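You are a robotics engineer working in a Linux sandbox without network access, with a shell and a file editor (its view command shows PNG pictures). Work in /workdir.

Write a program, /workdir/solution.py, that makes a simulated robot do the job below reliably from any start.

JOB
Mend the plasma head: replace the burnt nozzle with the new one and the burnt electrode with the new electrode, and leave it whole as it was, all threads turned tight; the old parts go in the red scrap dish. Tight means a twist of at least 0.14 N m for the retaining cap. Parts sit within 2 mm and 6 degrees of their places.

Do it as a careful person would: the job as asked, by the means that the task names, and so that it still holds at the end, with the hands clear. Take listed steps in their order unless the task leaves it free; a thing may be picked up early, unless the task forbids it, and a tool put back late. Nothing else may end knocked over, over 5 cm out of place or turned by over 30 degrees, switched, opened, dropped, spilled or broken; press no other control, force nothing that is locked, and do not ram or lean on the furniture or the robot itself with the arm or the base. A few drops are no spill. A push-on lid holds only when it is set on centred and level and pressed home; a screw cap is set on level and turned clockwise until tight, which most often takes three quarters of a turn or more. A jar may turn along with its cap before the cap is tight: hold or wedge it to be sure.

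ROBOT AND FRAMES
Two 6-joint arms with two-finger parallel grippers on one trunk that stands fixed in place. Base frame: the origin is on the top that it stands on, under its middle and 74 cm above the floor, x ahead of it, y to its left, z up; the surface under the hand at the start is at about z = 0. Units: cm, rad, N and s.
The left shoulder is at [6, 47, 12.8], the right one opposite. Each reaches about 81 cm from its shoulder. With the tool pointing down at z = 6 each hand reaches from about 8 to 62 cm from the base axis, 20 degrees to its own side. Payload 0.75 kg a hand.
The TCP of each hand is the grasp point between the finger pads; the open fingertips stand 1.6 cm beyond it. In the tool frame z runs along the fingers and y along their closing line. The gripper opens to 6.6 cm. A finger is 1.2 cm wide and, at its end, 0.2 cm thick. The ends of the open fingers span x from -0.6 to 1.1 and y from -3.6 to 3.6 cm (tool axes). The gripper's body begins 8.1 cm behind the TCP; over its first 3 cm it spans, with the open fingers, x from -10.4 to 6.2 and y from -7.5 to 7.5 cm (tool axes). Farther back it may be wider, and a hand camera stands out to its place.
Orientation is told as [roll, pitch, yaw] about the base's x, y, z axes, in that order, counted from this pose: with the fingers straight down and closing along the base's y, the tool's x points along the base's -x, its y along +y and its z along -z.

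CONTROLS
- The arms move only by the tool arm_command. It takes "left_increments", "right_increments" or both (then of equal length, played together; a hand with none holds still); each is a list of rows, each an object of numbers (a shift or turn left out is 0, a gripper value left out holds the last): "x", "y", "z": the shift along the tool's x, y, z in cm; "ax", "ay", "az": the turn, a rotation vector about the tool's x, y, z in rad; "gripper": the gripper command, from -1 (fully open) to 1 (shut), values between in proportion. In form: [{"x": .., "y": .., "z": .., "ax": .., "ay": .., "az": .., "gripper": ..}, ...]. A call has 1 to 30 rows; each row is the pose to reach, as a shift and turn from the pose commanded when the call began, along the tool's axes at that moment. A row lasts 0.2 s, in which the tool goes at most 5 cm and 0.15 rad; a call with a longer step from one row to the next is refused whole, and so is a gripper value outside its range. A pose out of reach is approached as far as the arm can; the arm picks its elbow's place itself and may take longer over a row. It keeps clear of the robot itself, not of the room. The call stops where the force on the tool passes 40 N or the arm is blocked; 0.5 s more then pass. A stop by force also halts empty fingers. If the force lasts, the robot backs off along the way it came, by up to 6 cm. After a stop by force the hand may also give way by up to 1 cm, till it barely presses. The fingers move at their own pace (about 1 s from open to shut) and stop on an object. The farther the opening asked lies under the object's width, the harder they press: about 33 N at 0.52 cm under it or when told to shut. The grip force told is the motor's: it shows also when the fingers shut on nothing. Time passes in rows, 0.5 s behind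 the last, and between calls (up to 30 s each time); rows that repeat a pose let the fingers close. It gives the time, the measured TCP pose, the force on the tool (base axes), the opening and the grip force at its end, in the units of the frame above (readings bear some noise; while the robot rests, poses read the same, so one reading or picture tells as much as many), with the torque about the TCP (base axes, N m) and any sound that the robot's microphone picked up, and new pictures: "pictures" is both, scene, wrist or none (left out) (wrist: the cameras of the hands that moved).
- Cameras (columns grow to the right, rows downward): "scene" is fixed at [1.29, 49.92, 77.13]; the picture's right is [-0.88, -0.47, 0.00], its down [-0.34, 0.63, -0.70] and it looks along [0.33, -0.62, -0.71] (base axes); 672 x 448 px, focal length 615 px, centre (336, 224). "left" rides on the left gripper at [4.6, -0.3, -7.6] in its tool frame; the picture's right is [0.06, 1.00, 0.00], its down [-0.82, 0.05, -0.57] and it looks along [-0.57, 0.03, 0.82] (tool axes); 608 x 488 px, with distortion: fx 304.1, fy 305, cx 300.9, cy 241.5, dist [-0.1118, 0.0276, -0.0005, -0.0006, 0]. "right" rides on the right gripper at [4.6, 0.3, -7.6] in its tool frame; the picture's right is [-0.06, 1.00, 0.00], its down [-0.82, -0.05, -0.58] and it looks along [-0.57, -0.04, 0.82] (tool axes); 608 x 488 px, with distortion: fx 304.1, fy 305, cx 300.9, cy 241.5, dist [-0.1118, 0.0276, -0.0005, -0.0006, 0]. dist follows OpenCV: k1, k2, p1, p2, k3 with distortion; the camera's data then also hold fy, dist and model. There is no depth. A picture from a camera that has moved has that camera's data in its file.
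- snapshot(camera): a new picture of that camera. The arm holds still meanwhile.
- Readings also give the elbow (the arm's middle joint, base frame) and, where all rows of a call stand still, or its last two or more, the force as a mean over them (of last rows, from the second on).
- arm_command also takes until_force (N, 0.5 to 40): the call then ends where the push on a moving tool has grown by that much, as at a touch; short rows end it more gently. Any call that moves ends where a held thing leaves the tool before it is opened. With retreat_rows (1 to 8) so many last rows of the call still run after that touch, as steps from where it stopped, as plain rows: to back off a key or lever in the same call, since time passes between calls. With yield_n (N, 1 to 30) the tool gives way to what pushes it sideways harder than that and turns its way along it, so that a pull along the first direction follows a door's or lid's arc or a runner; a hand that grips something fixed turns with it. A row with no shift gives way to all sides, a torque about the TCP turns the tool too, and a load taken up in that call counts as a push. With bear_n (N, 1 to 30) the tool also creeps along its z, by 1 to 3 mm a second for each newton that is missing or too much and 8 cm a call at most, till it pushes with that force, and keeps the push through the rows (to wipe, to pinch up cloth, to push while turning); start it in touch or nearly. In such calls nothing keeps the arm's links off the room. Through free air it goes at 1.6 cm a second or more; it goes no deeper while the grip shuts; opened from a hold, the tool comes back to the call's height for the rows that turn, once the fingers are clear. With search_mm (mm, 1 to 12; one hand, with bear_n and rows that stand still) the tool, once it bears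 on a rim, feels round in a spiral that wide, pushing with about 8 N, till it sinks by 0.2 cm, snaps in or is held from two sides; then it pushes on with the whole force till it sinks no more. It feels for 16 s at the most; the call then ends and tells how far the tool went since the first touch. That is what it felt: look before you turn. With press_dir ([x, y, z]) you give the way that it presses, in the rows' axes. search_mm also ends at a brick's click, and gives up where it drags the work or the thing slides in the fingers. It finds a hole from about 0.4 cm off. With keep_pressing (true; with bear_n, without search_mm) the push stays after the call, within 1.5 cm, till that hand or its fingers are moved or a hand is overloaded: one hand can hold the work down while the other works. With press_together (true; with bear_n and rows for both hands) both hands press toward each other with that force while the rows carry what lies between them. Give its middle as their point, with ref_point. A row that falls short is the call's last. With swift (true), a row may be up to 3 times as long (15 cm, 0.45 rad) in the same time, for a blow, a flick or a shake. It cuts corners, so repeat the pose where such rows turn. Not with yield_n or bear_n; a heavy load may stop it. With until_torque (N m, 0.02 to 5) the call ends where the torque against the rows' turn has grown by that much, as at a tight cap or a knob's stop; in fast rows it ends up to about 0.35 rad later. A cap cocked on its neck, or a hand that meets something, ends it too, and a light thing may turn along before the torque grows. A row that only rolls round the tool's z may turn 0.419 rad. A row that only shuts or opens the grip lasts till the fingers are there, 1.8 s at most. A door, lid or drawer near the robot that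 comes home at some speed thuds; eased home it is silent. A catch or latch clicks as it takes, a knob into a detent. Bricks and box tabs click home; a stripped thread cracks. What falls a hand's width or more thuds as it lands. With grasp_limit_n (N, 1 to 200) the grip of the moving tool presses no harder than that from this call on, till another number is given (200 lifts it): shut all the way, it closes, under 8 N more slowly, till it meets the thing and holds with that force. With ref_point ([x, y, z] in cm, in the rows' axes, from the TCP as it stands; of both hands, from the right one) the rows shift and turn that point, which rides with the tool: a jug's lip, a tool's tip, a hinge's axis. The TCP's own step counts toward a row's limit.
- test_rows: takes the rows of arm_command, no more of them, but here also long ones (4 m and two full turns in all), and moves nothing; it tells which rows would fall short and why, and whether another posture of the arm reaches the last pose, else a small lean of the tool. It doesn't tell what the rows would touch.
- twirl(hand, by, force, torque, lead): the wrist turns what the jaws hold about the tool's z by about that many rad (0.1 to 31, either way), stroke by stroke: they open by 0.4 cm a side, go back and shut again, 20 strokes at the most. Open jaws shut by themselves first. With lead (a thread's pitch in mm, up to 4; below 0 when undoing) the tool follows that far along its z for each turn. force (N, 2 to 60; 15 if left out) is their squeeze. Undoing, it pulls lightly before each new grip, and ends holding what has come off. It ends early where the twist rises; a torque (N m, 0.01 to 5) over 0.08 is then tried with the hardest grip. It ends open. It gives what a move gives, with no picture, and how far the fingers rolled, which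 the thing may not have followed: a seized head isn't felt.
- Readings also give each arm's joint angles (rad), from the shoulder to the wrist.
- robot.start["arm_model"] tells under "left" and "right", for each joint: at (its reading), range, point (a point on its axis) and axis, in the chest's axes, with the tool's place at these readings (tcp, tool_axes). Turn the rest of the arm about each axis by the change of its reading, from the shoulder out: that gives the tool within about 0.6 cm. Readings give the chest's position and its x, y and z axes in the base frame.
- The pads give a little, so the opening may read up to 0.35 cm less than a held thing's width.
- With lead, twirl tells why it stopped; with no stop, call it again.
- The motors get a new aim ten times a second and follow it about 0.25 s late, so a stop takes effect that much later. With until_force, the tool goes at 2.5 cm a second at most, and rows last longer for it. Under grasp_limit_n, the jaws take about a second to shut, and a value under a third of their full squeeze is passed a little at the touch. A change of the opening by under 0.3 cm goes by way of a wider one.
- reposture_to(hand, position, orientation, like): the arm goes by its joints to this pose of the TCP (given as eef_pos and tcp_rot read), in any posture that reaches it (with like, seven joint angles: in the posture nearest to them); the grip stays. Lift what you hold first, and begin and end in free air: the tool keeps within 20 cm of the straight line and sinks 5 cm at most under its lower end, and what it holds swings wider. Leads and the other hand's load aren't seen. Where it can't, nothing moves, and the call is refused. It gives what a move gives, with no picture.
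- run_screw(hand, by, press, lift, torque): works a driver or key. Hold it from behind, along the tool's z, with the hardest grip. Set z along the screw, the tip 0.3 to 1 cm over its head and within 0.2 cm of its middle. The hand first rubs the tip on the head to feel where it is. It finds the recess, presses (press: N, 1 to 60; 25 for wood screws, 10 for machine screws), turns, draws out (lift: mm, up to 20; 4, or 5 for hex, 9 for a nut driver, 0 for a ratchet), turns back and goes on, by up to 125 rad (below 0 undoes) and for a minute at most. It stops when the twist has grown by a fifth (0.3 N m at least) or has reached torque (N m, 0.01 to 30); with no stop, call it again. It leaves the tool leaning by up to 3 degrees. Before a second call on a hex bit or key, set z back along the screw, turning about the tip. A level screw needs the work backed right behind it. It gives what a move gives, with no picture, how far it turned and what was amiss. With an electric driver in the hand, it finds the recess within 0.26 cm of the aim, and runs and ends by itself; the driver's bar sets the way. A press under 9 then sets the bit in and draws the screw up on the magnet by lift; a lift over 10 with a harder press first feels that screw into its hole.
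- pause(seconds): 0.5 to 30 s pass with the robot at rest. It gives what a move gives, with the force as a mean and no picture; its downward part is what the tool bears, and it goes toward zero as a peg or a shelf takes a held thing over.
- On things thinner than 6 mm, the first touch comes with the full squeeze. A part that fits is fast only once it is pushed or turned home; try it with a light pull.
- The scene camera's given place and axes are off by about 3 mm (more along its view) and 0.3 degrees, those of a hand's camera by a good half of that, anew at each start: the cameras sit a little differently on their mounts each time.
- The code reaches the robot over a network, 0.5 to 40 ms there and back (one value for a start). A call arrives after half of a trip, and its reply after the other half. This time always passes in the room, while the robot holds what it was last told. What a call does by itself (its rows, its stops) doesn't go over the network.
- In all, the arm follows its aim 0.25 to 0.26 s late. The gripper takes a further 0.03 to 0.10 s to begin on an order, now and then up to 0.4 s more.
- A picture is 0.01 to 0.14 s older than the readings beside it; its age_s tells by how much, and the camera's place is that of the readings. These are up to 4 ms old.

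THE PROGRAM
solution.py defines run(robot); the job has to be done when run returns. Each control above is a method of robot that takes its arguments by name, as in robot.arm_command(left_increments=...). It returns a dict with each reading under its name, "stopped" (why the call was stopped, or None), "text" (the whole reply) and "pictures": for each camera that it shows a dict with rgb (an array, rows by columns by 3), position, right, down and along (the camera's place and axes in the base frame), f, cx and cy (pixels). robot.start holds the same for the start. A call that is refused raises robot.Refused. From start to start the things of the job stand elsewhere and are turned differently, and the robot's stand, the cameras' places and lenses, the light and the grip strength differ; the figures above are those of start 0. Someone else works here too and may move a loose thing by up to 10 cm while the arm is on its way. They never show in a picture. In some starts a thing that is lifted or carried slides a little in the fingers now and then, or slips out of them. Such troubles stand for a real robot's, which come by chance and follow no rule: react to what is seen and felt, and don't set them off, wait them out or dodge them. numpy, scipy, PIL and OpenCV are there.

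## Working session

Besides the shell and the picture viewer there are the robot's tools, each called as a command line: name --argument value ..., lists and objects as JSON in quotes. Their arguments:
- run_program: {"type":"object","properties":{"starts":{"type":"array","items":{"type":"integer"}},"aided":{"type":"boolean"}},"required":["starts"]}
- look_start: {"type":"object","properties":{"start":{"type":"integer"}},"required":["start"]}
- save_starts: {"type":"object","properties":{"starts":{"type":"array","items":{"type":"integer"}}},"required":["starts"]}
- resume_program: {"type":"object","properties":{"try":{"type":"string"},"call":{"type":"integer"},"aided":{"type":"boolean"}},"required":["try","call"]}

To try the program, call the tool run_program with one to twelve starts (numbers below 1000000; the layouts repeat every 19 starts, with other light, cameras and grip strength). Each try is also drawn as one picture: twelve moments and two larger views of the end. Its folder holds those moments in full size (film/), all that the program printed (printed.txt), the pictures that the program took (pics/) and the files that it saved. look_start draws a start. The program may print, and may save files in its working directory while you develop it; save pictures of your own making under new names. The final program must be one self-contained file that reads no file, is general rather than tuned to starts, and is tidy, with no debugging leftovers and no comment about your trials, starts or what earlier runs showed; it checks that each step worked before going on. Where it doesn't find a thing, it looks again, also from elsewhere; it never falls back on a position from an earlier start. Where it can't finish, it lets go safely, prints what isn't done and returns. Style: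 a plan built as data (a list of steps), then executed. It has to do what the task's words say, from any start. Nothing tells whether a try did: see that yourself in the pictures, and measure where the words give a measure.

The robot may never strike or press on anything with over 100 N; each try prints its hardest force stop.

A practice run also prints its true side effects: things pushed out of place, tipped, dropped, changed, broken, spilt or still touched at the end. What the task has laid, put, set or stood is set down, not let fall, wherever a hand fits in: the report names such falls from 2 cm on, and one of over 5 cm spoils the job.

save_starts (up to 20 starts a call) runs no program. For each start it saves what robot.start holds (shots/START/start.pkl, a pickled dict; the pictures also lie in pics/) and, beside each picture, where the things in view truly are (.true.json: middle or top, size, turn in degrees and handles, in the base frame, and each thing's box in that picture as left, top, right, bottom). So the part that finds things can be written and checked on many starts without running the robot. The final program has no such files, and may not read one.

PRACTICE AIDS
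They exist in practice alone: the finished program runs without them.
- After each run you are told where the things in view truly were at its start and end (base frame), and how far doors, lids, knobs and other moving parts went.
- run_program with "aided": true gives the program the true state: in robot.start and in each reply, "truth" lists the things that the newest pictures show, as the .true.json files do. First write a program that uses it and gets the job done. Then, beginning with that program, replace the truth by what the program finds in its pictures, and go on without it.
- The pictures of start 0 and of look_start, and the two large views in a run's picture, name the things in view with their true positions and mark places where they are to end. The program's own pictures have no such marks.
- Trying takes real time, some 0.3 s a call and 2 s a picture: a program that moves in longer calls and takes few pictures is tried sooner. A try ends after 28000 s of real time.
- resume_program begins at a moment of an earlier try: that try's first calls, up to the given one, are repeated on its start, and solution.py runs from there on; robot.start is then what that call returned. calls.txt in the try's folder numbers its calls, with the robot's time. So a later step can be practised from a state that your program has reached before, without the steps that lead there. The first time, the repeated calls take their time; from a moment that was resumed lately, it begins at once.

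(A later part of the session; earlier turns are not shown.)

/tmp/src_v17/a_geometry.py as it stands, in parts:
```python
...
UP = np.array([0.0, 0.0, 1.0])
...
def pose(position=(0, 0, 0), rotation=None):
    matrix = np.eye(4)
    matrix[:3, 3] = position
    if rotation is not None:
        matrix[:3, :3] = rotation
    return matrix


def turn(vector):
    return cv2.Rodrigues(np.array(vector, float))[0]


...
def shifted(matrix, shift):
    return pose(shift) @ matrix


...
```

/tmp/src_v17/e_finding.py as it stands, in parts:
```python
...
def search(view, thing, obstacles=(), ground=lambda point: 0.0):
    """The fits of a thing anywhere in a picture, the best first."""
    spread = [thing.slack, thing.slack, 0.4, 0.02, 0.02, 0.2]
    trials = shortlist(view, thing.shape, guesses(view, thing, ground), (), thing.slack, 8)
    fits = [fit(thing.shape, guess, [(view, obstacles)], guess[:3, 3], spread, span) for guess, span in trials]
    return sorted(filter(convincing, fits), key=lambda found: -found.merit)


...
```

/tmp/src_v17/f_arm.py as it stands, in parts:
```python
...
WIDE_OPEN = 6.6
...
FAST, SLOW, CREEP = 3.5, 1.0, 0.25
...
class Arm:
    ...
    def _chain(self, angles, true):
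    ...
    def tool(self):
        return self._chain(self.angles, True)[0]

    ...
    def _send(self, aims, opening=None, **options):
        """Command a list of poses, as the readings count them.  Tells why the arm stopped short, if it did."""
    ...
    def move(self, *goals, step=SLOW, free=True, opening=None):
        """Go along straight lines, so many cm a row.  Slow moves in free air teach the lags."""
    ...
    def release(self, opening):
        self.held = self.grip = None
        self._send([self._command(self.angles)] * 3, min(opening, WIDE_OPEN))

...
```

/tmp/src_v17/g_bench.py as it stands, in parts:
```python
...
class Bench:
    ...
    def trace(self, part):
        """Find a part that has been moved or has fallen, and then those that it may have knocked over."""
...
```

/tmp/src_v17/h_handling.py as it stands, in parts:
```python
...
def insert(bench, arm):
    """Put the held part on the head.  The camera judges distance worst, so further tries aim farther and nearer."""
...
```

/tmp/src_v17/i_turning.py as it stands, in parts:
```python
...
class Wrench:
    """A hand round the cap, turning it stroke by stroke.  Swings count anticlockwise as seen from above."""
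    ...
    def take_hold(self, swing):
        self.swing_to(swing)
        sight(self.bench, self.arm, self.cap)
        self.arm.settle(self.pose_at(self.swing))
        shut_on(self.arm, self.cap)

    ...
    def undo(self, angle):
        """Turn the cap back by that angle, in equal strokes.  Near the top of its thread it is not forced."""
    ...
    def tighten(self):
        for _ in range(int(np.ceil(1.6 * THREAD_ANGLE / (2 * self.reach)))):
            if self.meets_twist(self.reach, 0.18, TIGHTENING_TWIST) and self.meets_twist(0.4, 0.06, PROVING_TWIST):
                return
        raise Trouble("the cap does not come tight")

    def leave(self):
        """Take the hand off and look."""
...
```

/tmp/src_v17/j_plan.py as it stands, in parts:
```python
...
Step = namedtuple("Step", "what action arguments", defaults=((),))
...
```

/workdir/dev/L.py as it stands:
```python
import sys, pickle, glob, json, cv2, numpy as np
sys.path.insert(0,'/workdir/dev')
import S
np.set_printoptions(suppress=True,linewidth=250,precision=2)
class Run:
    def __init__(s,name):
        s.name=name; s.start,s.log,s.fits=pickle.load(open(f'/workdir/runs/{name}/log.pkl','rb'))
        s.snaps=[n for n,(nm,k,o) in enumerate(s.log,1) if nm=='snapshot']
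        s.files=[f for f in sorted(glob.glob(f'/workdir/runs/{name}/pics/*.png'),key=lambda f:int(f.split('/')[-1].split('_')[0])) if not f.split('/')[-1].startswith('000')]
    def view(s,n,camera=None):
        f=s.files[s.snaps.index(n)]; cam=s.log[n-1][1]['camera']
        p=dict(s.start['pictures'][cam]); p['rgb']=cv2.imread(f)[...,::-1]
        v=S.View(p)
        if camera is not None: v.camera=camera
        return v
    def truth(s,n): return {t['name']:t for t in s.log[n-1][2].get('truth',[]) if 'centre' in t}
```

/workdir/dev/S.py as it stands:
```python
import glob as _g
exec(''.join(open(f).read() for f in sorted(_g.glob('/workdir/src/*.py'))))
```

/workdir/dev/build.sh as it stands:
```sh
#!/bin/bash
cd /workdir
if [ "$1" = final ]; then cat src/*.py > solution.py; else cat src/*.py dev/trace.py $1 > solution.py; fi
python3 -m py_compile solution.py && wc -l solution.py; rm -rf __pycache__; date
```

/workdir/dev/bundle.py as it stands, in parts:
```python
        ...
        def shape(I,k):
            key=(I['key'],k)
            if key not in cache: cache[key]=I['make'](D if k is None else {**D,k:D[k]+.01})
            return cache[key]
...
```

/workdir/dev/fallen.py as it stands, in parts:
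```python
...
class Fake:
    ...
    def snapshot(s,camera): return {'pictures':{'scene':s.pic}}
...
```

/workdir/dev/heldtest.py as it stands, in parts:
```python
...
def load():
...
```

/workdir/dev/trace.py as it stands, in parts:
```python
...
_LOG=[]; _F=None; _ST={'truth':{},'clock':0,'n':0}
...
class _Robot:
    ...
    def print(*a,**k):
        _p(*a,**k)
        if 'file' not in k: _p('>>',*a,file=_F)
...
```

View /workdir/runs/024_start1009/film.png

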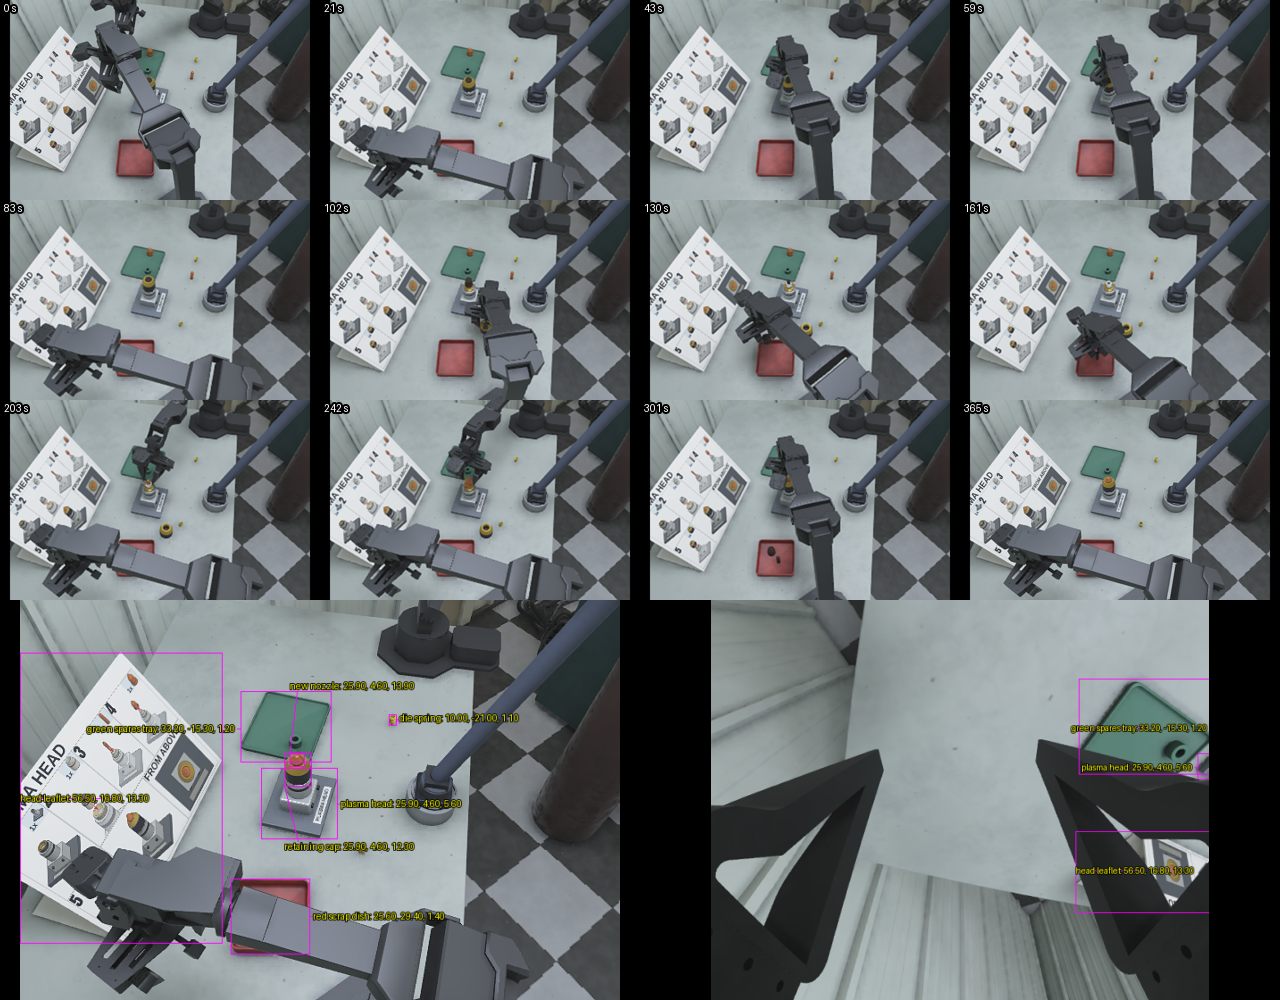

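```bash
cd /workdir; ls runs/024_start1012 runs/024_start1012/film; ls runs/024_start1012/pics | grep png | tr '\n' ' '; sed -n 1,75p runs/024_start1012/calls.txt | cut -c1-200
```

```text
runs/024_start1012:
calls.txt
film
film.png
pics
printed.txt
solution.py

runs/024_start1012/film:
00_0s.png
01_21s.png
02_37s.png
03_63s.png
04_85s.png
05_104s.png
06_136s.png
07_163s.png
08_205s.png
09_256s.png
10_307s.png
11_373s.png
000_left.png 000_right.png 000_scene.png 006_left.png 007_right.png 008_scene.png 011_right.png 013_right.png 015_right.png 018_right.png 021_right.png 031_right.png 042_right.png 053_right.png 065_right.png 068_scene.png 071_right.png 073_right.png 075_right.png 092_right.png 096_left.png 098_left.png 101_left.png 103_left.png 111_left.png 114_left.png 121_left.png 124_left.png 126_left.png 129_left.png 138_left.png 141_left.png 148_left.png 152_right.png 154_right.png 156_right.png 158_right.png 165_right.png 168_right.png 173_right.png 178_right.png 180_right.png 183_right.png 185_right.png 188_right.png 190_right.png 192_right.png 196_right.png 204_right.png 207_right.png 209_right.png 214_right.png 216_right.png 218_right.png 220_right.png 224_right.png 226_right.png 228_right.png 230_right.png 237_right.png 242_right.png 248_right.png 253_right.png 255_right.png 257_right.png 259_right.png 263_right.png 265_right.png 269_right.png 273_right.png 282_right.png 293_right.png 304_right.png 311_right.png 312_right.png 325_right.png 1 0.9 s reposture_to
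2 4.4 s arm_command
3 5.2 s reposture_to
4 8.3 s arm_command
5 8.3 s snapshot
6 8.4 s snapshot
7 8.5 s snapshot
8 14.4 s arm_command
9 14.4 s snapshot
10 17.0 s arm_command
11 17.0 s snapshot
12 18.7 s arm_command
13 18.7 s snapshot
14 20.6 s arm_command
15 20.6 s snapshot
16 21.9 s arm_command
17 23.8 s arm_command
18 23.8 s snapshot
19 24.7 s arm_command
20 25.4 s arm_command
21 26.1 s arm_command
22 27.6 s arm_command
23 32.0 s arm_command
24 33.1 s arm_command
25 36.3 s arm_command
26 36.3 s snapshot
27 37.2 s arm_command
28 37.9 s arm_command
29 38.9 s arm_command
30 39.6 s arm_command
31 41.1 s arm_command
32 45.0 s arm_command
33 46.1 s arm_command
34 49.2 s arm_command
35 49.2 s snapshot
36 50.3 s arm_command
37 51.0 s arm_command
38 51.9 s arm_command
39 52.6 s arm_command
40 54.1 s arm_command
41 58.1 s arm_command
42 59.2 s arm_command
43 62.3 s arm_command
44 62.3 s snapshot
45 63.2 s arm_command
46 63.9 s arm_command
47 64.7 s arm_command
48 65.4 s arm_command
49 66.9 s arm_command
50 70.8 s arm_command
51 71.9 s arm_command
52 73.8 s arm_command
53 75.3 s arm_command
54 75.3 s snapshot
55 79.5 s arm_command
56 79.5 s snapshot
57 85.5 s arm_command
58 85.5 s snapshot
59 87.2 s arm_command
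60 87.2 s snapshot
61 88.7 s arm_command
62 88.7 s snapshot
63 89.6 s arm_command
64 91.1 s arm_command
65 92.6 s arm_command
66 95.4 s arm_command
67 98.9 s arm_command
68 100.0 s arm_command
69 100.7 s arm_command
70 101.6 s arm_command
71 102.4 s arm_command
72 103.3 s arm_command
73 104.4 s arm_command
74 105.9 s arm_command
75 109.0 s arm_command
```

```bash
cd /workdir && python3 - <<'E'
import cv2,glob,numpy as np
fs=sorted(glob.glob('runs/024_start1012/film/*.png')); t=[]
for f in fs:
    im=cv2.imread(f); h,w=im.shape[:2]; c=im[int(.42*h):int(.72*h),int(.42*w):int(.64*w)]; c=cv2.resize(c,(220,200),interpolation=cv2.INTER_CUBIC)
    cv2.putText(c,f.split('/')[-1][3:-4],(3,14),0,.5,(0,0,255),1); t.append(c)
cv2.imwrite('view/f1012.png',np.vstack([np.hstack(t[:6]),np.hstack(t[6:])]))
E
sed -n '255,292p' runs/024_start1012/calls.txt | tr '\n' ';'
```

```text
255 323.5 s arm_command;256 324.6 s arm_command;257 327.7 s arm_command;258 327.7 s snapshot;259 328.8 s arm_command;260 329.5 s arm_command;261 330.2 s arm_command;262 330.9 s arm_command;263 332.4 s arm_command;264 333.1 s arm_command;265 339.4 s arm_command;266 340.6 s arm_command;267 343.8 s arm_command;268 343.8 s snapshot;269 344.8 s arm_command;270 346.9 s arm_command;271 347.6 s arm_command;272 353.3 s arm_command;273 354.4 s arm_command;274 356.1 s arm_command;275 356.1 s snapshot;276 356.3 s snapshot;277 358.5 s reposture_to;278 359.4 s arm_command;279 360.1 s arm_command;280 360.8 s arm_command;281 361.7 s arm_command;282 363.2 s arm_command;283 363.9 s arm_command;284 364.9 s arm_command;285 366.1 s arm_command;286 366.9 s arm_command;287 368.5 s arm_command;288 368.5 s snapshot;289 369.4 s reposture_to;290 373.4 s arm_command;
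```

View /workdir/view/f1012.png

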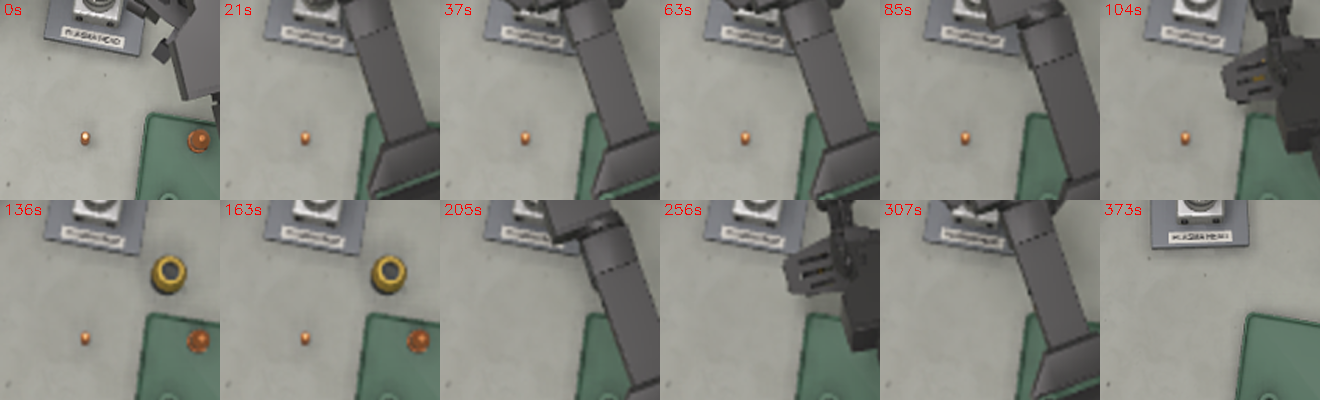

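```bash
cd /workdir && python3 - <<'E'
import cv2,numpy as np
t=[cv2.resize(cv2.imread(f'runs/024_start1012/pics/{n}_right.png'),(405,325)) for n in (304,311,325)]
cv2.imwrite('view/f1012.png',np.hstack(t))
E
cp solution.py /tmp/final_v17.py
cat > solution.py <<'E'
def run(robot):
    def tell(o,w):
        T={t['name']:t for t in o.get('truth',[]) if 'centre' in t}
        print(w,o.get('clock'),o.get('right_eef_pos'),'F',o.get('right_wrist_force'),'T',o.get('right_ft_torque'),'j',(o.get('right_joint angles') or [0])[-1],o.get('right_gripper_width'),*[(n[:3],T[n]['centre'],T[n]['yaw']) for n in ('plasma head','retaining cap') if n in T],(o.get('stopped') or '')[:50])
    tell(robot.start,'start')
    tell(robot.snapshot(camera='right'),'snap')
    tell(robot.arm_command(right_increments=[{'az':5.2*(i+1)/29} for i in range(29)],until_torque=0.25),'stroke')
    tell(robot.snapshot(camera='right'),'snap')
    tell(robot.arm_command(right_increments=[{'gripper':-1}]*3),'open')
    tell(robot.snapshot(camera='right'),'snap')
E
```

```text
(no output)
```

View /workdir/view/f1012.png

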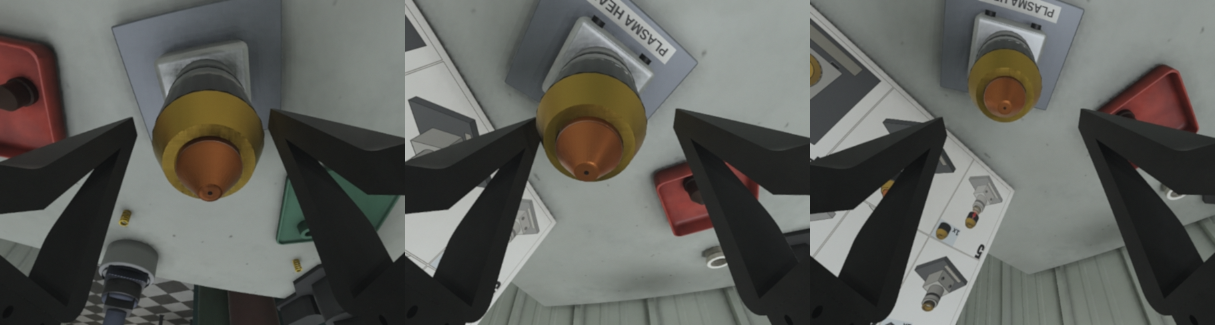

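resume_program --try "024_start1012" --call 271 --aided true

```text
start 1012: the program ran to its end; ended at 356 s after 5 calls; force stops 0; side effects: none; picture: runs/025_start1012/film.png
truly, at the start (base frame, cm): plasma head middle [35.6, -0.6, 5.6], turned -62.0 degrees; new electrode middle [20.1, -10.4, 2.3], turned -133.0 degrees; new nozzle middle [29.6, -22.8, 2.5], turned -17.0 degrees; retaining cap middle [35.6, -0.6, 12.3], turned -62.0 degrees; burnt nozzle middle [35.6, -0.6, 13.9], turned -62.0 degrees; red scrap dish top [25.2, 19.2, 0.4], turned -81.0 degrees; green spares tray middle [25.8, -26.5, 1.2], turned -61.0 degrees; red scrap dish middle [25.2, 19.2, 1.4], turned -81.0 degrees; die spring middle [12.0, 3.0, 1.1], turned -85.0 degrees; head leaflet middle [59.0, -0.5, 13.3], turned -89.0 degrees; die spring middle [10.0, -31.0, 1.1], turned -99.0 degrees; insulating bush middle [22.0, 39.0, 1.3], turned -94.0 degrees
truly, at the end (base frame, cm): plasma head middle [35.6, -0.6, 5.6], turned -47.0 degrees; new electrode middle [35.6, -0.6, 12.3], turned -132.0 degrees; new nozzle middle [35.6, -0.6, 13.9], turned 7.0 degrees; retaining cap middle [35.6, -0.6, 12.3], turned -48.0 degrees; burnt nozzle middle [27.1, 16.8, 2.4], turned -57.0 degrees; burnt electrode middle [24.4, 20.4, 2.7], turned -57.0 degrees; red scrap dish top [25.2, 19.2, 0.4], turned -81.0 degrees; head leaflet middle [59.0, -0.5, 13.3], turned -89.0 degrees; red scrap dish middle [25.2, 19.2, 1.4], turned -81.0 degrees; die spring middle [12.0, 3.0, 1.1], turned -85.0 degrees; insulating bush middle [22.0, 39.0, 1.3], turned -94.0 degrees; green spares tray middle [25.8, -26.5, 1.2], turned -61.0 degrees; die spring middle [10.0, -31.0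, 1.1], turned -99.0 degrees
start 347.6 [35.37, -0.84, 13.17] F [10.2, 13.3, -0.1] T [-0.34, 0.13, 0.02] j -2.489 4.72 ('pla', [34.9, -0.6, 5.6], -57.0) ('ret', [34.9, -0.6, 12.4], -173.0) 
snap None None F None T None j 0 None ('pla', [34.9, -0.6, 5.6], -57.0) ('ret', [34.9, -0.6, 12.4], -173.0) 
stroke 354.4 [34.47, 0.18, 13.53] F [-1.6, -0.2, -6.9] T [-0.13, 0.2, -0.12] j 2.025 4.18 ('pla', [35.6, -0.6, 5.6], -47.0) ('ret', [35.5, -0.7, 12.3], -48.0) stopped in row 26 (right hand): the torque grew by
snap None None F None T None j 0 None ('pla', [35.6, -0.6, 5.6], -47.0) ('ret', [35.5, -0.7, 12.3], -48.0) 
open 355.9 [34.61, -0.09, 13.29] F [5.6, 9.6, 3.1] T [-0.13, 0.16, 0.02] j 2.019 6.62 ('pla', [35.6, -0.6, 5.6], -47.0) ('ret', [35.6, -0.6, 12.3], -48.0) 
snap None None F None T None j 0 None ('pla', [35.6, -0.6, 5.6], -47.0) ('ret', [35.6, -0.6, 12.3], -48.0)
```

```bash
cd /workdir && dev/build.sh
```

```text
1837 solution.py
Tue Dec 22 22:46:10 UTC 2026
```

run_program --starts '[1012]' --aided true

```text
start 1012: the program ran to its end; ended at 346 s after 254 calls; force stops 0; side effects: none; picture: runs/026_start1012/film.png
truly, at the start (base frame, cm): plasma head middle [35.6, -0.6, 5.6], turned -62.0 degrees; new electrode middle [20.1, -10.4, 2.3], turned -133.0 degrees; new nozzle middle [29.6, -22.8, 2.5], turned -17.0 degrees; retaining cap middle [35.6, -0.6, 12.3], turned -62.0 degrees; burnt nozzle middle [35.6, -0.6, 13.9], turned -62.0 degrees; red scrap dish top [25.2, 19.2, 0.4], turned -81.0 degrees; green spares tray middle [25.8, -26.5, 1.2], turned -61.0 degrees; red scrap dish middle [25.2, 19.2, 1.4], turned -81.0 degrees; die spring middle [12.0, 3.0, 1.1], turned -85.0 degrees; head leaflet middle [59.0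, -0.5, 13.3], turned -89.0 degrees; die spring middle [10.0, -31.0, 1.1], turned -99.0 degrees; insulating bush middle [22.0, 39.0, 1.3], turned -94.0 degrees
truly, at the end (base frame, cm): plasma head middle [35.2, -0.6, 5.6], turned -59.0 degrees; swirl ring middle [35.2, -0.6, 11.4], turned -60.0 degrees; new nozzle middle [35.2, -0.6, 13.9], turned -6.0 degrees; retaining cap middle [35.2, -0.6, 12.3], turned -3.0 degrees; burnt nozzle middle [27.2, 16.9, 2.4], turned -58.0 degrees; burnt electrode middle [24.4, 20.4, 2.7], turned -57.0 degrees; red scrap dish top [25.2, 19.2, 0.4], turned -81.0 degrees; insulating bush middle [22.0, 39.0, 1.3], turned -94.0 degrees; green spares tray middle [25.8, -26.5, 1.2], turned -61.0 degrees; die spring middle [10.0, -31.0, 1.1], turned -99.0 degrees; red scrap dish middle [25.2, 19.2, 1.4], turned -81.0 degrees
The head is mended.
```

```bash
cd /workdir && cat > dev/wrench.py <<'E'
import sys,os,re; sys.path.insert(0,'/workdir/dev')
from L import *
r=Run(sys.argv[1]); tr=open(f'/workdir/runs/{sys.argv[1]}/trace.txt').read()
for m in re.finditer(r'^ *(\d+) t\d+ (\w) n(\d+) (\S+).*',tr,re.M):
    n=int(m[1]); who=m[4]
    if not re.search('take_hold|undo|meets_twist',who): continue
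    o=r.log[n-1][2]; h='left' if m[2]=='l' else 'right'; T=r.truth(n); H=T['plasma head']
    if who.startswith('move<settle') or who.startswith('release'): continue
    p=np.array(o[h+'_eef_pos'])
    print(n,who.split('<')[0][:5],'sw' if 'take_hold' in who and 'spin' in who else '  ','d',np.round(p-np.array(H['centre'])*[1,1,0],2),'j6 %.1f'%o[h+'_joint angles'][-1],'w',o[h+'_gripper_width'],'F',o[h+'_wrist_force'],H['centre'][:2],H['yaw'])
E
python3 dev/wrench.py 026_start1012; grep -E "fit see_head<sight|^ *[0-9]+ snapshot" runs/026_start1012/trace.txt | sed -n '4,20p' | cut -c1-130
```

```text
17 spin sw d [ 0.09 -0.54 13.13] j6 2.6 w 6.6 F [0.2, -1.2, -5.2] [35.6, -0.6] -62.0
21 shut    d [-0.05 -0.55 12.91] j6 2.6 w 4.85 F [-5.3, -8.0, -1.2] [35.6, -0.6] -62.0
22 spin    d [-0.15 -0.47 13.01] j6 -2.4 w 4.85 F [1.2, 2.2, 1.1] [35.6, -0.6] -62.0
24 spin sw d [-0.12 -0.45 13.13] j6 2.6 w 6.61 F [4.1, 7.5, 2.0] [35.6, -0.6] -62.0
29 shut    d [-0.03 -0.45 13.06] j6 2.6 w 4.76 F [-2.8, -3.0, 0.1] [35.6, -0.6] -62.0
30 spin    d [-0.06 -0.44 13.17] j6 -2.4 w 4.76 F [-3.4, -4.7, -0.4] [35.6, -0.6] -62.0
32 spin sw d [-0.07 -0.4  13.13] j6 2.6 w 6.57 F [-2.9, -4.2, -3.1] [35.6, -0.6] -62.0
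37 shut    d [-0.04 -0.51 13.12] j6 2.6 w 4.83 F [9.5, 15.5, 7.5] [35.6, -0.6] -62.0
38 spin    d [-0.13 -0.47 13.21] j6 -2.4 w 4.83 F [-2.8, -3.3, 0.1] [35.6, -0.6] -62.0
40 spin sw d [-0.14 -0.44 13.3 ] j6 2.6 w 6.62 F [-4.5, -8.2, -4.8] [35.6, -0.6] -62.0
46 shut    d [-0.06 -0.3  13.35] j6 2.6 w 4.87 F [-5.4, -8.5, -1.8] [35.6, -0.6] -62.0
47 spin    d [ 0.04 -0.38 13.45] j6 -2.4 w 4.87 F [0.6, 0.1, 0.3] [35.6, -0.6] -62.0
209 spin sw d [-0.17 -0.35 13.68] j6 -2.5 w 6.64 F [1.8, 2.9, -2.4] [35.6, -0.6] -62.0
215 shut    d [-0.04 -0.42 13.19] j6 -2.5 w 4.79 F [10.5, 14.7, 7.5] [35.6, -0.6] -62.0
216 move    d [-0.05 -0.42 13.19] j6 -2.5 w 4.8 F [11.6, 17.6, 3.4] [35.6, -0.6] -62.0
217 spin    d [-0.05 -0.43 13.18] j6 2.7 w 4.8 F [5.8, 9.1, -7.8] [35.5, -0.6] -62.0
219 spin sw d [ 0.   -0.37 13.31] j6 -2.5 w 6.57 F [2.4, 4.1, 0.6] [35.5, -0.6] -62.0
222 shut    d [ 0.02 -0.41 13.2 ] j6 -2.5 w 4.77 F [5.8, 7.3, 3.5] [35.5, -0.6] -62.0
223 move    d [ 0.02 -0.41 13.21] j6 -2.5 w 4.77 F [8.5, 13.3, -2.6] [35.5, -0.6] -62.0
224 spin    d [-0.05 -0.42 13.16] j6 2.7 w 4.77 F [3.7, 6.9, -8.3] [35.5, -0.6] -62.0
226 spin sw d [-0.1  -0.44 13.31] j6 -2.5 w 6.56 F [-5.3, -8.0, -4.6] [35.5, -0.6] -62.0
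229 shut    d [-0.14 -0.48 13.42] j6 -2.5 w 4.86 F [9.3, 13.8, 6.8] [35.5, -0.6] -62.0
230 move    d [-0.15 -0.48 13.42] j6 -2.5 w 4.86 F [11.7, 18.4, 4.1] [35.5, -0.6] -62.0
231 spin    d [-0.11 -0.5  13.49] j6 2.7 w 4.85 F [-1.0, -0.2, -9.2] [35.3, -0.6] -60.0
233 spin sw d [-0.1  -0.55 13.62] j6 -2.5 w 6.59 F [4.8, 6.8, 1.6] [35.3, -0.6] -60.0
237 shut    d [-0.18 -0.45 12.98] j6 -2.5 w 4.86 F [3.4, 5.7, 2.3] [35.3, -0.6] -60.0
238 move    d [-0.18 -0.45 12.98] j6 -2.5 w 4.86 F [10.5, 17.2, 3.3] [35.3, -0.6] -60.0
239 spin    d [-0.27 -0.44 13.12] j6 1.0 w 4.8 F [2.8, 4.2, 2.8] [35.2, -0.6] -59.0
241 spin sw d [-0.23 -0.4  13.77] j6 -0.3 w 6.55 F [1.4, 2.3, -2.3] [35.2, -0.6] -59.0
245 shut    d [-0.06 -0.36 12.98] j6 -0.3 w 4.8 F [-1.9, -3.2, 0.1] [35.2, -0.6] -59.0
246 move    d [-0.06 -0.37 12.99] j6 -0.3 w 4.8 F [9.0, 13.7, -0.2] [35.2, -0.6] -59.0
247 spin    d [-0.08 -0.44 12.98] j6 -0.2 w 4.78 F [-6.1, -7.7, -0.6] [35.2, -0.6] -59.0
  9 snapshot right 
 11 snapshot right 
 13 snapshot right 
      fit see_head<sight 0.91/132 at [35.52 -1.12 -0.01] tilt 0.2 moved [ 0.02 -0.07  0.03]
 15 snapshot right 
      fit see_head<sight 0.92/157 at [35.56 -1.02  0.19] tilt 0.5 moved [-0.03  0.01  0.19]
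 18 snapshot right 
      fit see_head<sight 0.84/119 at [35.54 -1.07  0.04] tilt 0.1 moved [0.01 0.06 0.04]
 25 snapshot right rc[35.6,-0.6,12.4]/0
      fit see_head<sight 0.83/123 at [35.52 -1.02 -0.  ] tilt 0.1 moved [-0.02  0.04 -0.  ]
 33 snapshot right rc[35.6,-0.6,12.5]/0
      fit see_head<sight 0.85/128 at [35.51 -1.09 -0.01] tilt 0.1 moved [-0.01 -0.03 -0.01]
 41 snapshot right rc[35.6,-0.6,12.6]/0
      fit see_head<sight 0.85/121 at [35.57 -1.01 -0.02] tilt 0.1 moved [ 0.02  0.03 -0.02]
 51 snapshot right rc[35.6,-0.6,12.7]/0
 53 snapshot scene 
 55 snapshot right 
```

```bash
cd /workdir && python3 - <<'E'
import cv2,numpy as np,json
ns=(255,259,263,265,269,273,282,293,304,311)
t=[]
for n in ns:
    im=cv2.imread(f'runs/024_start1012/pics/{n}_right.png')[0:330,130:480]; im=cv2.resize(im,(262,247)); cv2.putText(im,str(n),(3,14),0,.5,(0,255,255),1); t.append(im)
    j=json.load(open(f'runs/024_start1012/pics/{n}_right.json')); print(n,np.round(j['position'],2),np.round(j['along'],3))
cv2.imwrite('view/f1012.png',np.vstack([np.hstack(t[:5]),np.hstack(t[5:])]))
E
grep -n "" runs/024_start1012/calls.txt | sed -n '218,256p' | cut -d: -f2 | tr '\n' ';' | sed 's/arm_command/a/g'
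```

```text
255 [32.12 -5.89 21.36] [ 0.423  0.578 -0.698]
259 [32.1  -5.89 19.99] [ 0.424  0.577 -0.698]
263 [32.12 -5.99 25.1 ] [ 0.428  0.574 -0.698]
265 [32.44 -5.17 26.86] [ 0.388  0.512 -0.767]
269 [32.83 -4.73 23.73] [ 0.345  0.448 -0.825]
273 [40.54 -0.13 20.34] [-0.608 -0.117 -0.785]
282 [40.2  -0.18 20.43] [-0.603 -0.127 -0.788]
293 [39.74 -0.22 20.65] [-0.608 -0.13  -0.783]
304 [39.79  0.05 20.64] [-0.609 -0.115 -0.784]
311 [33.83 -5.27 21.16] [ 0.158  0.582 -0.798]
218 273.2 s a;219 274.0 s a;220 274.7 s a;221 274.7 s snapshot;222 277.9 s a;223 277.9 s snapshot;224 280.9 s a;225 280.9 s snapshot;226 283.9 s a;227 283.9 s snapshot;228 286.9 s a;229 288.5 s a;230 288.5 s snapshot;231 289.6 s a;232 289.6 s snapshot;233 291.4 s a;234 292.1 s a;235 293.1 s a;236 293.1 s snapshot;237 294.5 s a;238 295.3 s a;239 297.2 s a;240 297.2 s snapshot;241 298.2 s a;242 298.9 s a;243 300.4 s a;244 301.1 s a;245 307.4 s a;246 308.5 s a;247 311.9 s a;248 311.9 s snapshot;249 312.8 s a;250 313.5 s a;251 314.2 s a;252 314.9 s a;253 316.4 s a;254 317.2 s a;255 323.5 s a;256 324.6 s a;
```

View /workdir/view/f1012.png

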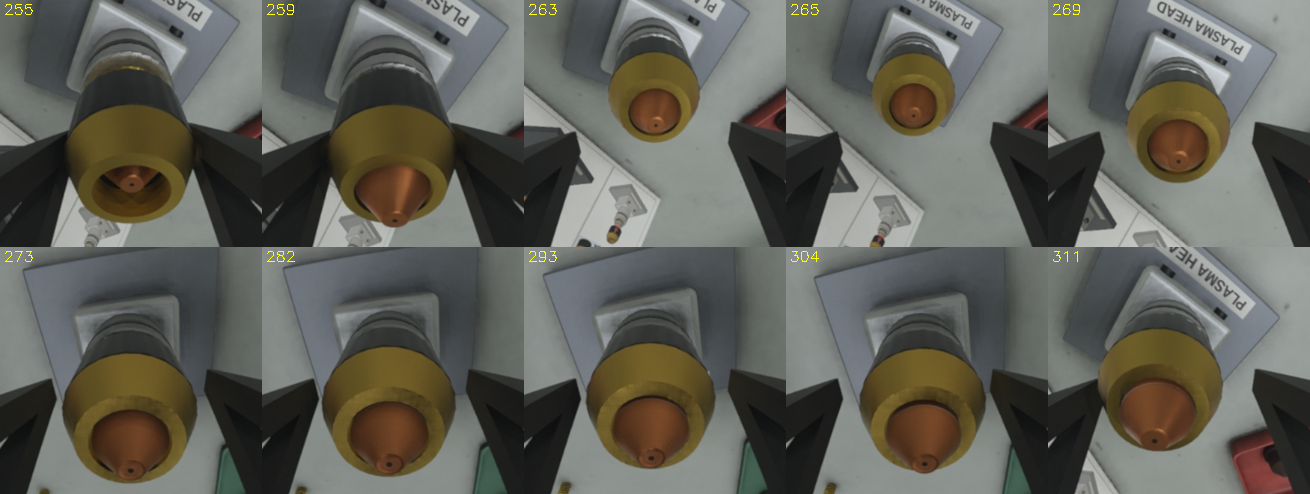

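```bash
cd /workdir && cat > dev/x_creep.py <<'E'

_plan2 = make_plan
def _measure(bench):
    w = Wrench(bench); arm = w.arm
    def head():
        T = {t['name']: t for t in _LOG[-1][2].get('truth', []) if 'centre' in t}['plasma head']
        return np.r_[T['centre'][:2], T['yaw']]
    def stroke(push, sink, **options):
        w.take_hold(w.reach); h = head()
        if push: arm.move(shifted(arm.tool, -push * UP), step=CREEP, free=False)
        a = arm.aim; z0 = arm.tool[2, 3]
        s = arm._send([shifted(a, -sink * (i + 1) / 29 * UP) @ pose(rotation=turn(UP * 5.2 * (i + 1) / 29)) for i in range(29)], until_torque=0.25, **options)
        f = _LOG[-1][2][arm.side + '_wrist_force']; dz = arm.tool[2, 3] - z0
        if options: arm.aim, arm.aim_is_exact = arm._chain(arm.angles, False)[0], False
        arm.release(WIDE_OPEN); d = head() - h
        return '(%.1f,%.1f,%d|Fz%.0f dz%.2f%s)' % (*d, f[2], dz, ' stop' if s else '')
    w.undo(2.0)
    for name, args, options in (('now', (0.15, 0), {}), ('none', (0, 0), {}), ('sink', (0.15, 0.3), {}), ('sink0', (0, 0.5), {}), ('bear', (0, 0), {'bear_n': 4})):
        w.undo(15.6)
        print(name, *[stroke(*args, **options) for _ in range(3)])
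    w.tighten(); w.leave()
def make_plan(bench):
    p = _plan2(bench)
    return p[:1] + [Step('measure', _measure)] + p[-1:]
E
dev/build.sh dev/x_creep.py
```

```text
1861 solution.py
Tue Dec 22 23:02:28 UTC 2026
```

run_program --starts '[1012,43,48]' --aided true

```text
start 1012: the program ran to its end; ended at 421 s after 258 calls; force stops 0; side effects: none; picture: runs/027_start1012/film.png
truly, at the start (base frame, cm): plasma head middle [35.6, -0.6, 5.6], turned -62.0 degrees; new electrode middle [20.1, -10.4, 2.3], turned -133.0 degrees; new nozzle middle [29.6, -22.8, 2.5], turned -17.0 degrees; retaining cap middle [35.6, -0.6, 12.3], turned -62.0 degrees; burnt nozzle middle [35.6, -0.6, 13.9], turned -62.0 degrees; red scrap dish top [25.2, 19.2, 0.4], turned -81.0 degrees; green spares tray middle [25.8, -26.5, 1.2], turned -61.0 degrees; red scrap dish middle [25.2, 19.2, 1.4], turned -81.0 degrees; die spring middle [12.0, 3.0, 1.1], turned -85.0 degrees; head leaflet middle [59.0, -0.5, 13.3], turned -89.0 degrees; die spring middle [10.0, -31.0, 1.1], turned -99.0 degrees; insulating bush middle [22.0, 39.0, 1.3], turned -94.0 degrees
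truly, at the end (base frame, cm): plasma head middle [35.3, -0.6, 5.6], turned -60.0 degrees; new electrode middle [20.1, -10.4, 2.3], turned -133.0 degrees; new nozzle middle [29.6, -22.8, 2.5], turned -17.0 degrees; retaining cap middle [35.3, -0.6, 12.3], turned -58.0 degrees; burnt nozzle middle [35.3, -0.6, 13.9], turned -60.0 degrees; red scrap dish top [25.2, 19.2, 0.4], turned -81.0 degrees; insulating bush middle [22.0, 39.0, 1.3], turned -94.0 degrees; green spares tray middle [25.8, -26.5, 1.2], turned -61.0 degrees; die spring middle [10.0, -31.0, 1.1], turned -99.0 degrees; red scrap dish middle [25.2, 19.2, 1.4], turned -81.0 degrees
now (0.0,0.0,0|Fz-3 dz0.00) (0.0,0.0,0|Fz4 dz-0.08) (-0.2,0.0,1|Fz0 dz-0.07)
none (0.0,0.0,0|Fz0 dz-0.09) (0.0,0.0,0|Fz4 dz-0.13) (0.0,0.0,0|Fz4 dz-0.08)
sink (0.0,0.0,0|Fz-2 dz-0.07) (0.0,0.0,0|Fz-3 dz-0.09) (0.0,0.0,0|Fz2 dz-0.09)
sink0 (0.0,0.0,0|Fz-1 dz-0.10) (0.0,0.0,1|Fz8 dz-0.12) (0.0,0.0,0|Fz2 dz-0.13)
bear (0.0,0.0,0|Fz2 dz-0.24) (0.0,0.0,0|Fz15 dz-0.19) (0.0,0.0,0|Fz1 dz-0.23)
The head is mended.

start 43: the program ran to its end; ended at 412 s after 246 calls; force stops 0; side effects: none; picture: runs/027_start43/film.png
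truly, at the start (base frame, cm): plasma head middle [35.6, -0.6, 5.6], turned -62.0 degrees; new electrode middle [20.1, -10.4, 2.3], turned -133.0 degrees; new nozzle middle [29.6, -22.8, 2.5], turned -17.0 degrees; retaining cap middle [35.6, -0.6, 12.3], turned -62.0 degrees; burnt nozzle middle [35.6, -0.6, 13.9], turned -62.0 degrees; red scrap dish top [25.2, 19.2, 0.4], turned -81.0 degrees; red scrap dish middle [25.2, 19.2, 1.4], turned -81.0 degrees; green spares tray middle [25.8, -26.5, 1.2], turned -61.0 degrees; head leaflet middle [59.0, -0.5, 13.3], turned -89.0 degrees; die spring middle [12.0, 3.0, 1.1], turned -85.0 degrees; insulating bush middle [22.0, 39.0, 1.3], turned -94.0 degrees
truly, at the end (base frame, cm): plasma head middle [35.4, -0.7, 5.6], turned -61.0 degrees; new electrode middle [20.1, -10.4, 2.3], turned -133.0 degrees; new nozzle middle [29.6, -22.8, 2.5], turned -17.0 degrees; retaining cap middle [35.4, -0.7, 12.3], turned -60.0 degrees; burnt nozzle middle [35.4, -0.7, 13.9], turned -61.0 degrees; red scrap dish top [25.2, 19.2, 0.4], turned -81.0 degrees; insulating bush middle [22.0, 39.0, 1.3], turned -94.0 degrees; green spares tray middle [25.8, -26.5, 1.2], turned -61.0 degrees; red scrap dish middle [25.2, 19.2, 1.4], turned -81.0 degrees
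now (0.0,0.0,0|Fz-14 dz-0.07) (-0.1,0.0,0|Fz-14 dz-0.02) (0.0,-0.1,1|Fz-13 dz-0.06)
none (0.0,0.0,0|Fz1 dz-0.11) (0.0,0.0,0|Fz-1 dz-0.10) (0.0,0.0,0|Fz0 dz-0.10)
sink (0.0,0.0,0|Fz-0 dz-0.09) (-0.1,0.0,0|Fz-1 dz-0.08) (0.0,0.0,0|Fz-10 dz-0.00)
sink0 (0.0,0.0,0|Fz9 dz-0.14) (0.0,0.0,0|Fz1 dz-0.10) (0.0,0.0,0|Fz6 dz-0.16)
bear (0.0,0.0,0|Fz15 dz-0.28) (0.0,0.0,0|Fz4 dz-0.24) (0.0,0.0,0|Fz3 dz-0.20)
The head is mended.

start 48: the program ran to its end; ended at 440 s after 275 calls; force stops 0; side effects: none; picture: runs/027_start48/film.png
truly, at the start (base frame, cm): plasma head middle [31.9, -0.8, 5.6], turned -90.0 degrees; new electrode middle [35.6, -22.8, 2.8], turned 7.0 degrees; new nozzle middle [32.5, -17.1, 2.5], turned 121.0 degrees; retaining cap middle [31.9, -0.8, 12.3], turned -90.0 degrees; burnt nozzle middle [31.9, -0.8, 13.9], turned -90.0 degrees; red scrap dish top [25.4, 21.2, 0.4], turned -74.0 degrees; red scrap dish middle [25.4, 21.2, 1.4], turned -74.0 degrees; green spares tray middle [31.8, -23.8, 1.2], turned -80.0 degrees; head leaflet middle [57.4, -10.4, 13.3], turned -76.0 degrees; insulating bush middle [22.0, 39.0, 1.3], turned -94.0 degrees
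truly, at the end (base frame, cm): plasma head middle [32.0, -0.9, 5.6], turned -92.0 degrees; new electrode middle [35.6, -22.8, 2.8], turned 7.0 degrees; new nozzle middle [32.5, -17.1, 2.5], turned 121.0 degrees; retaining cap middle [32.0, -0.9, 12.3], turned -91.0 degrees; burnt nozzle middle [32.0, -0.9, 13.9], turned -92.0 degrees; red scrap dish top [25.4, 21.2, 0.4], turned -74.0 degrees; insulating bush middle [22.0, 39.0, 1.3], turned -94.0 degrees; green spares tray middle [31.8, -23.8, 1.2], turned -80.0 degrees; red scrap dish middle [25.4, 21.2, 1.4], turned -74.0 degrees; die spring middle [10.0, -31.0, 1.1], turned -99.0 degrees
now (0.0,0.0,0|Fz5 dz-0.15) (0.0,0.0,0|Fz1 dz-0.12) (0.0,0.0,0|Fz6 dz-0.12)
none (0.0,0.0,0|Fz-0 dz-0.09) (0.0,0.0,0|Fz-3 dz-0.09) (0.0,0.0,0|Fz-3 dz-0.07)
sink (0.0,0.0,0|Fz3 dz-0.10) (0.0,0.0,0|Fz1 dz-0.13) (0.0,-0.1,-1|Fz1 dz-0.13)
sink0 (0.0,0.0,0|Fz7 dz-0.11) (0.0,0.0,0|Fz5 dz-0.11) (0.0,0.0,0|Fz10 dz-0.13)
bear (0.0,0.0,0|Fz7 dz-0.26) (0.0,0.0,0|Fz12 dz-0.37) (0.0,0.0,0|Fz9 dz-0.24)
The head is mended.
```

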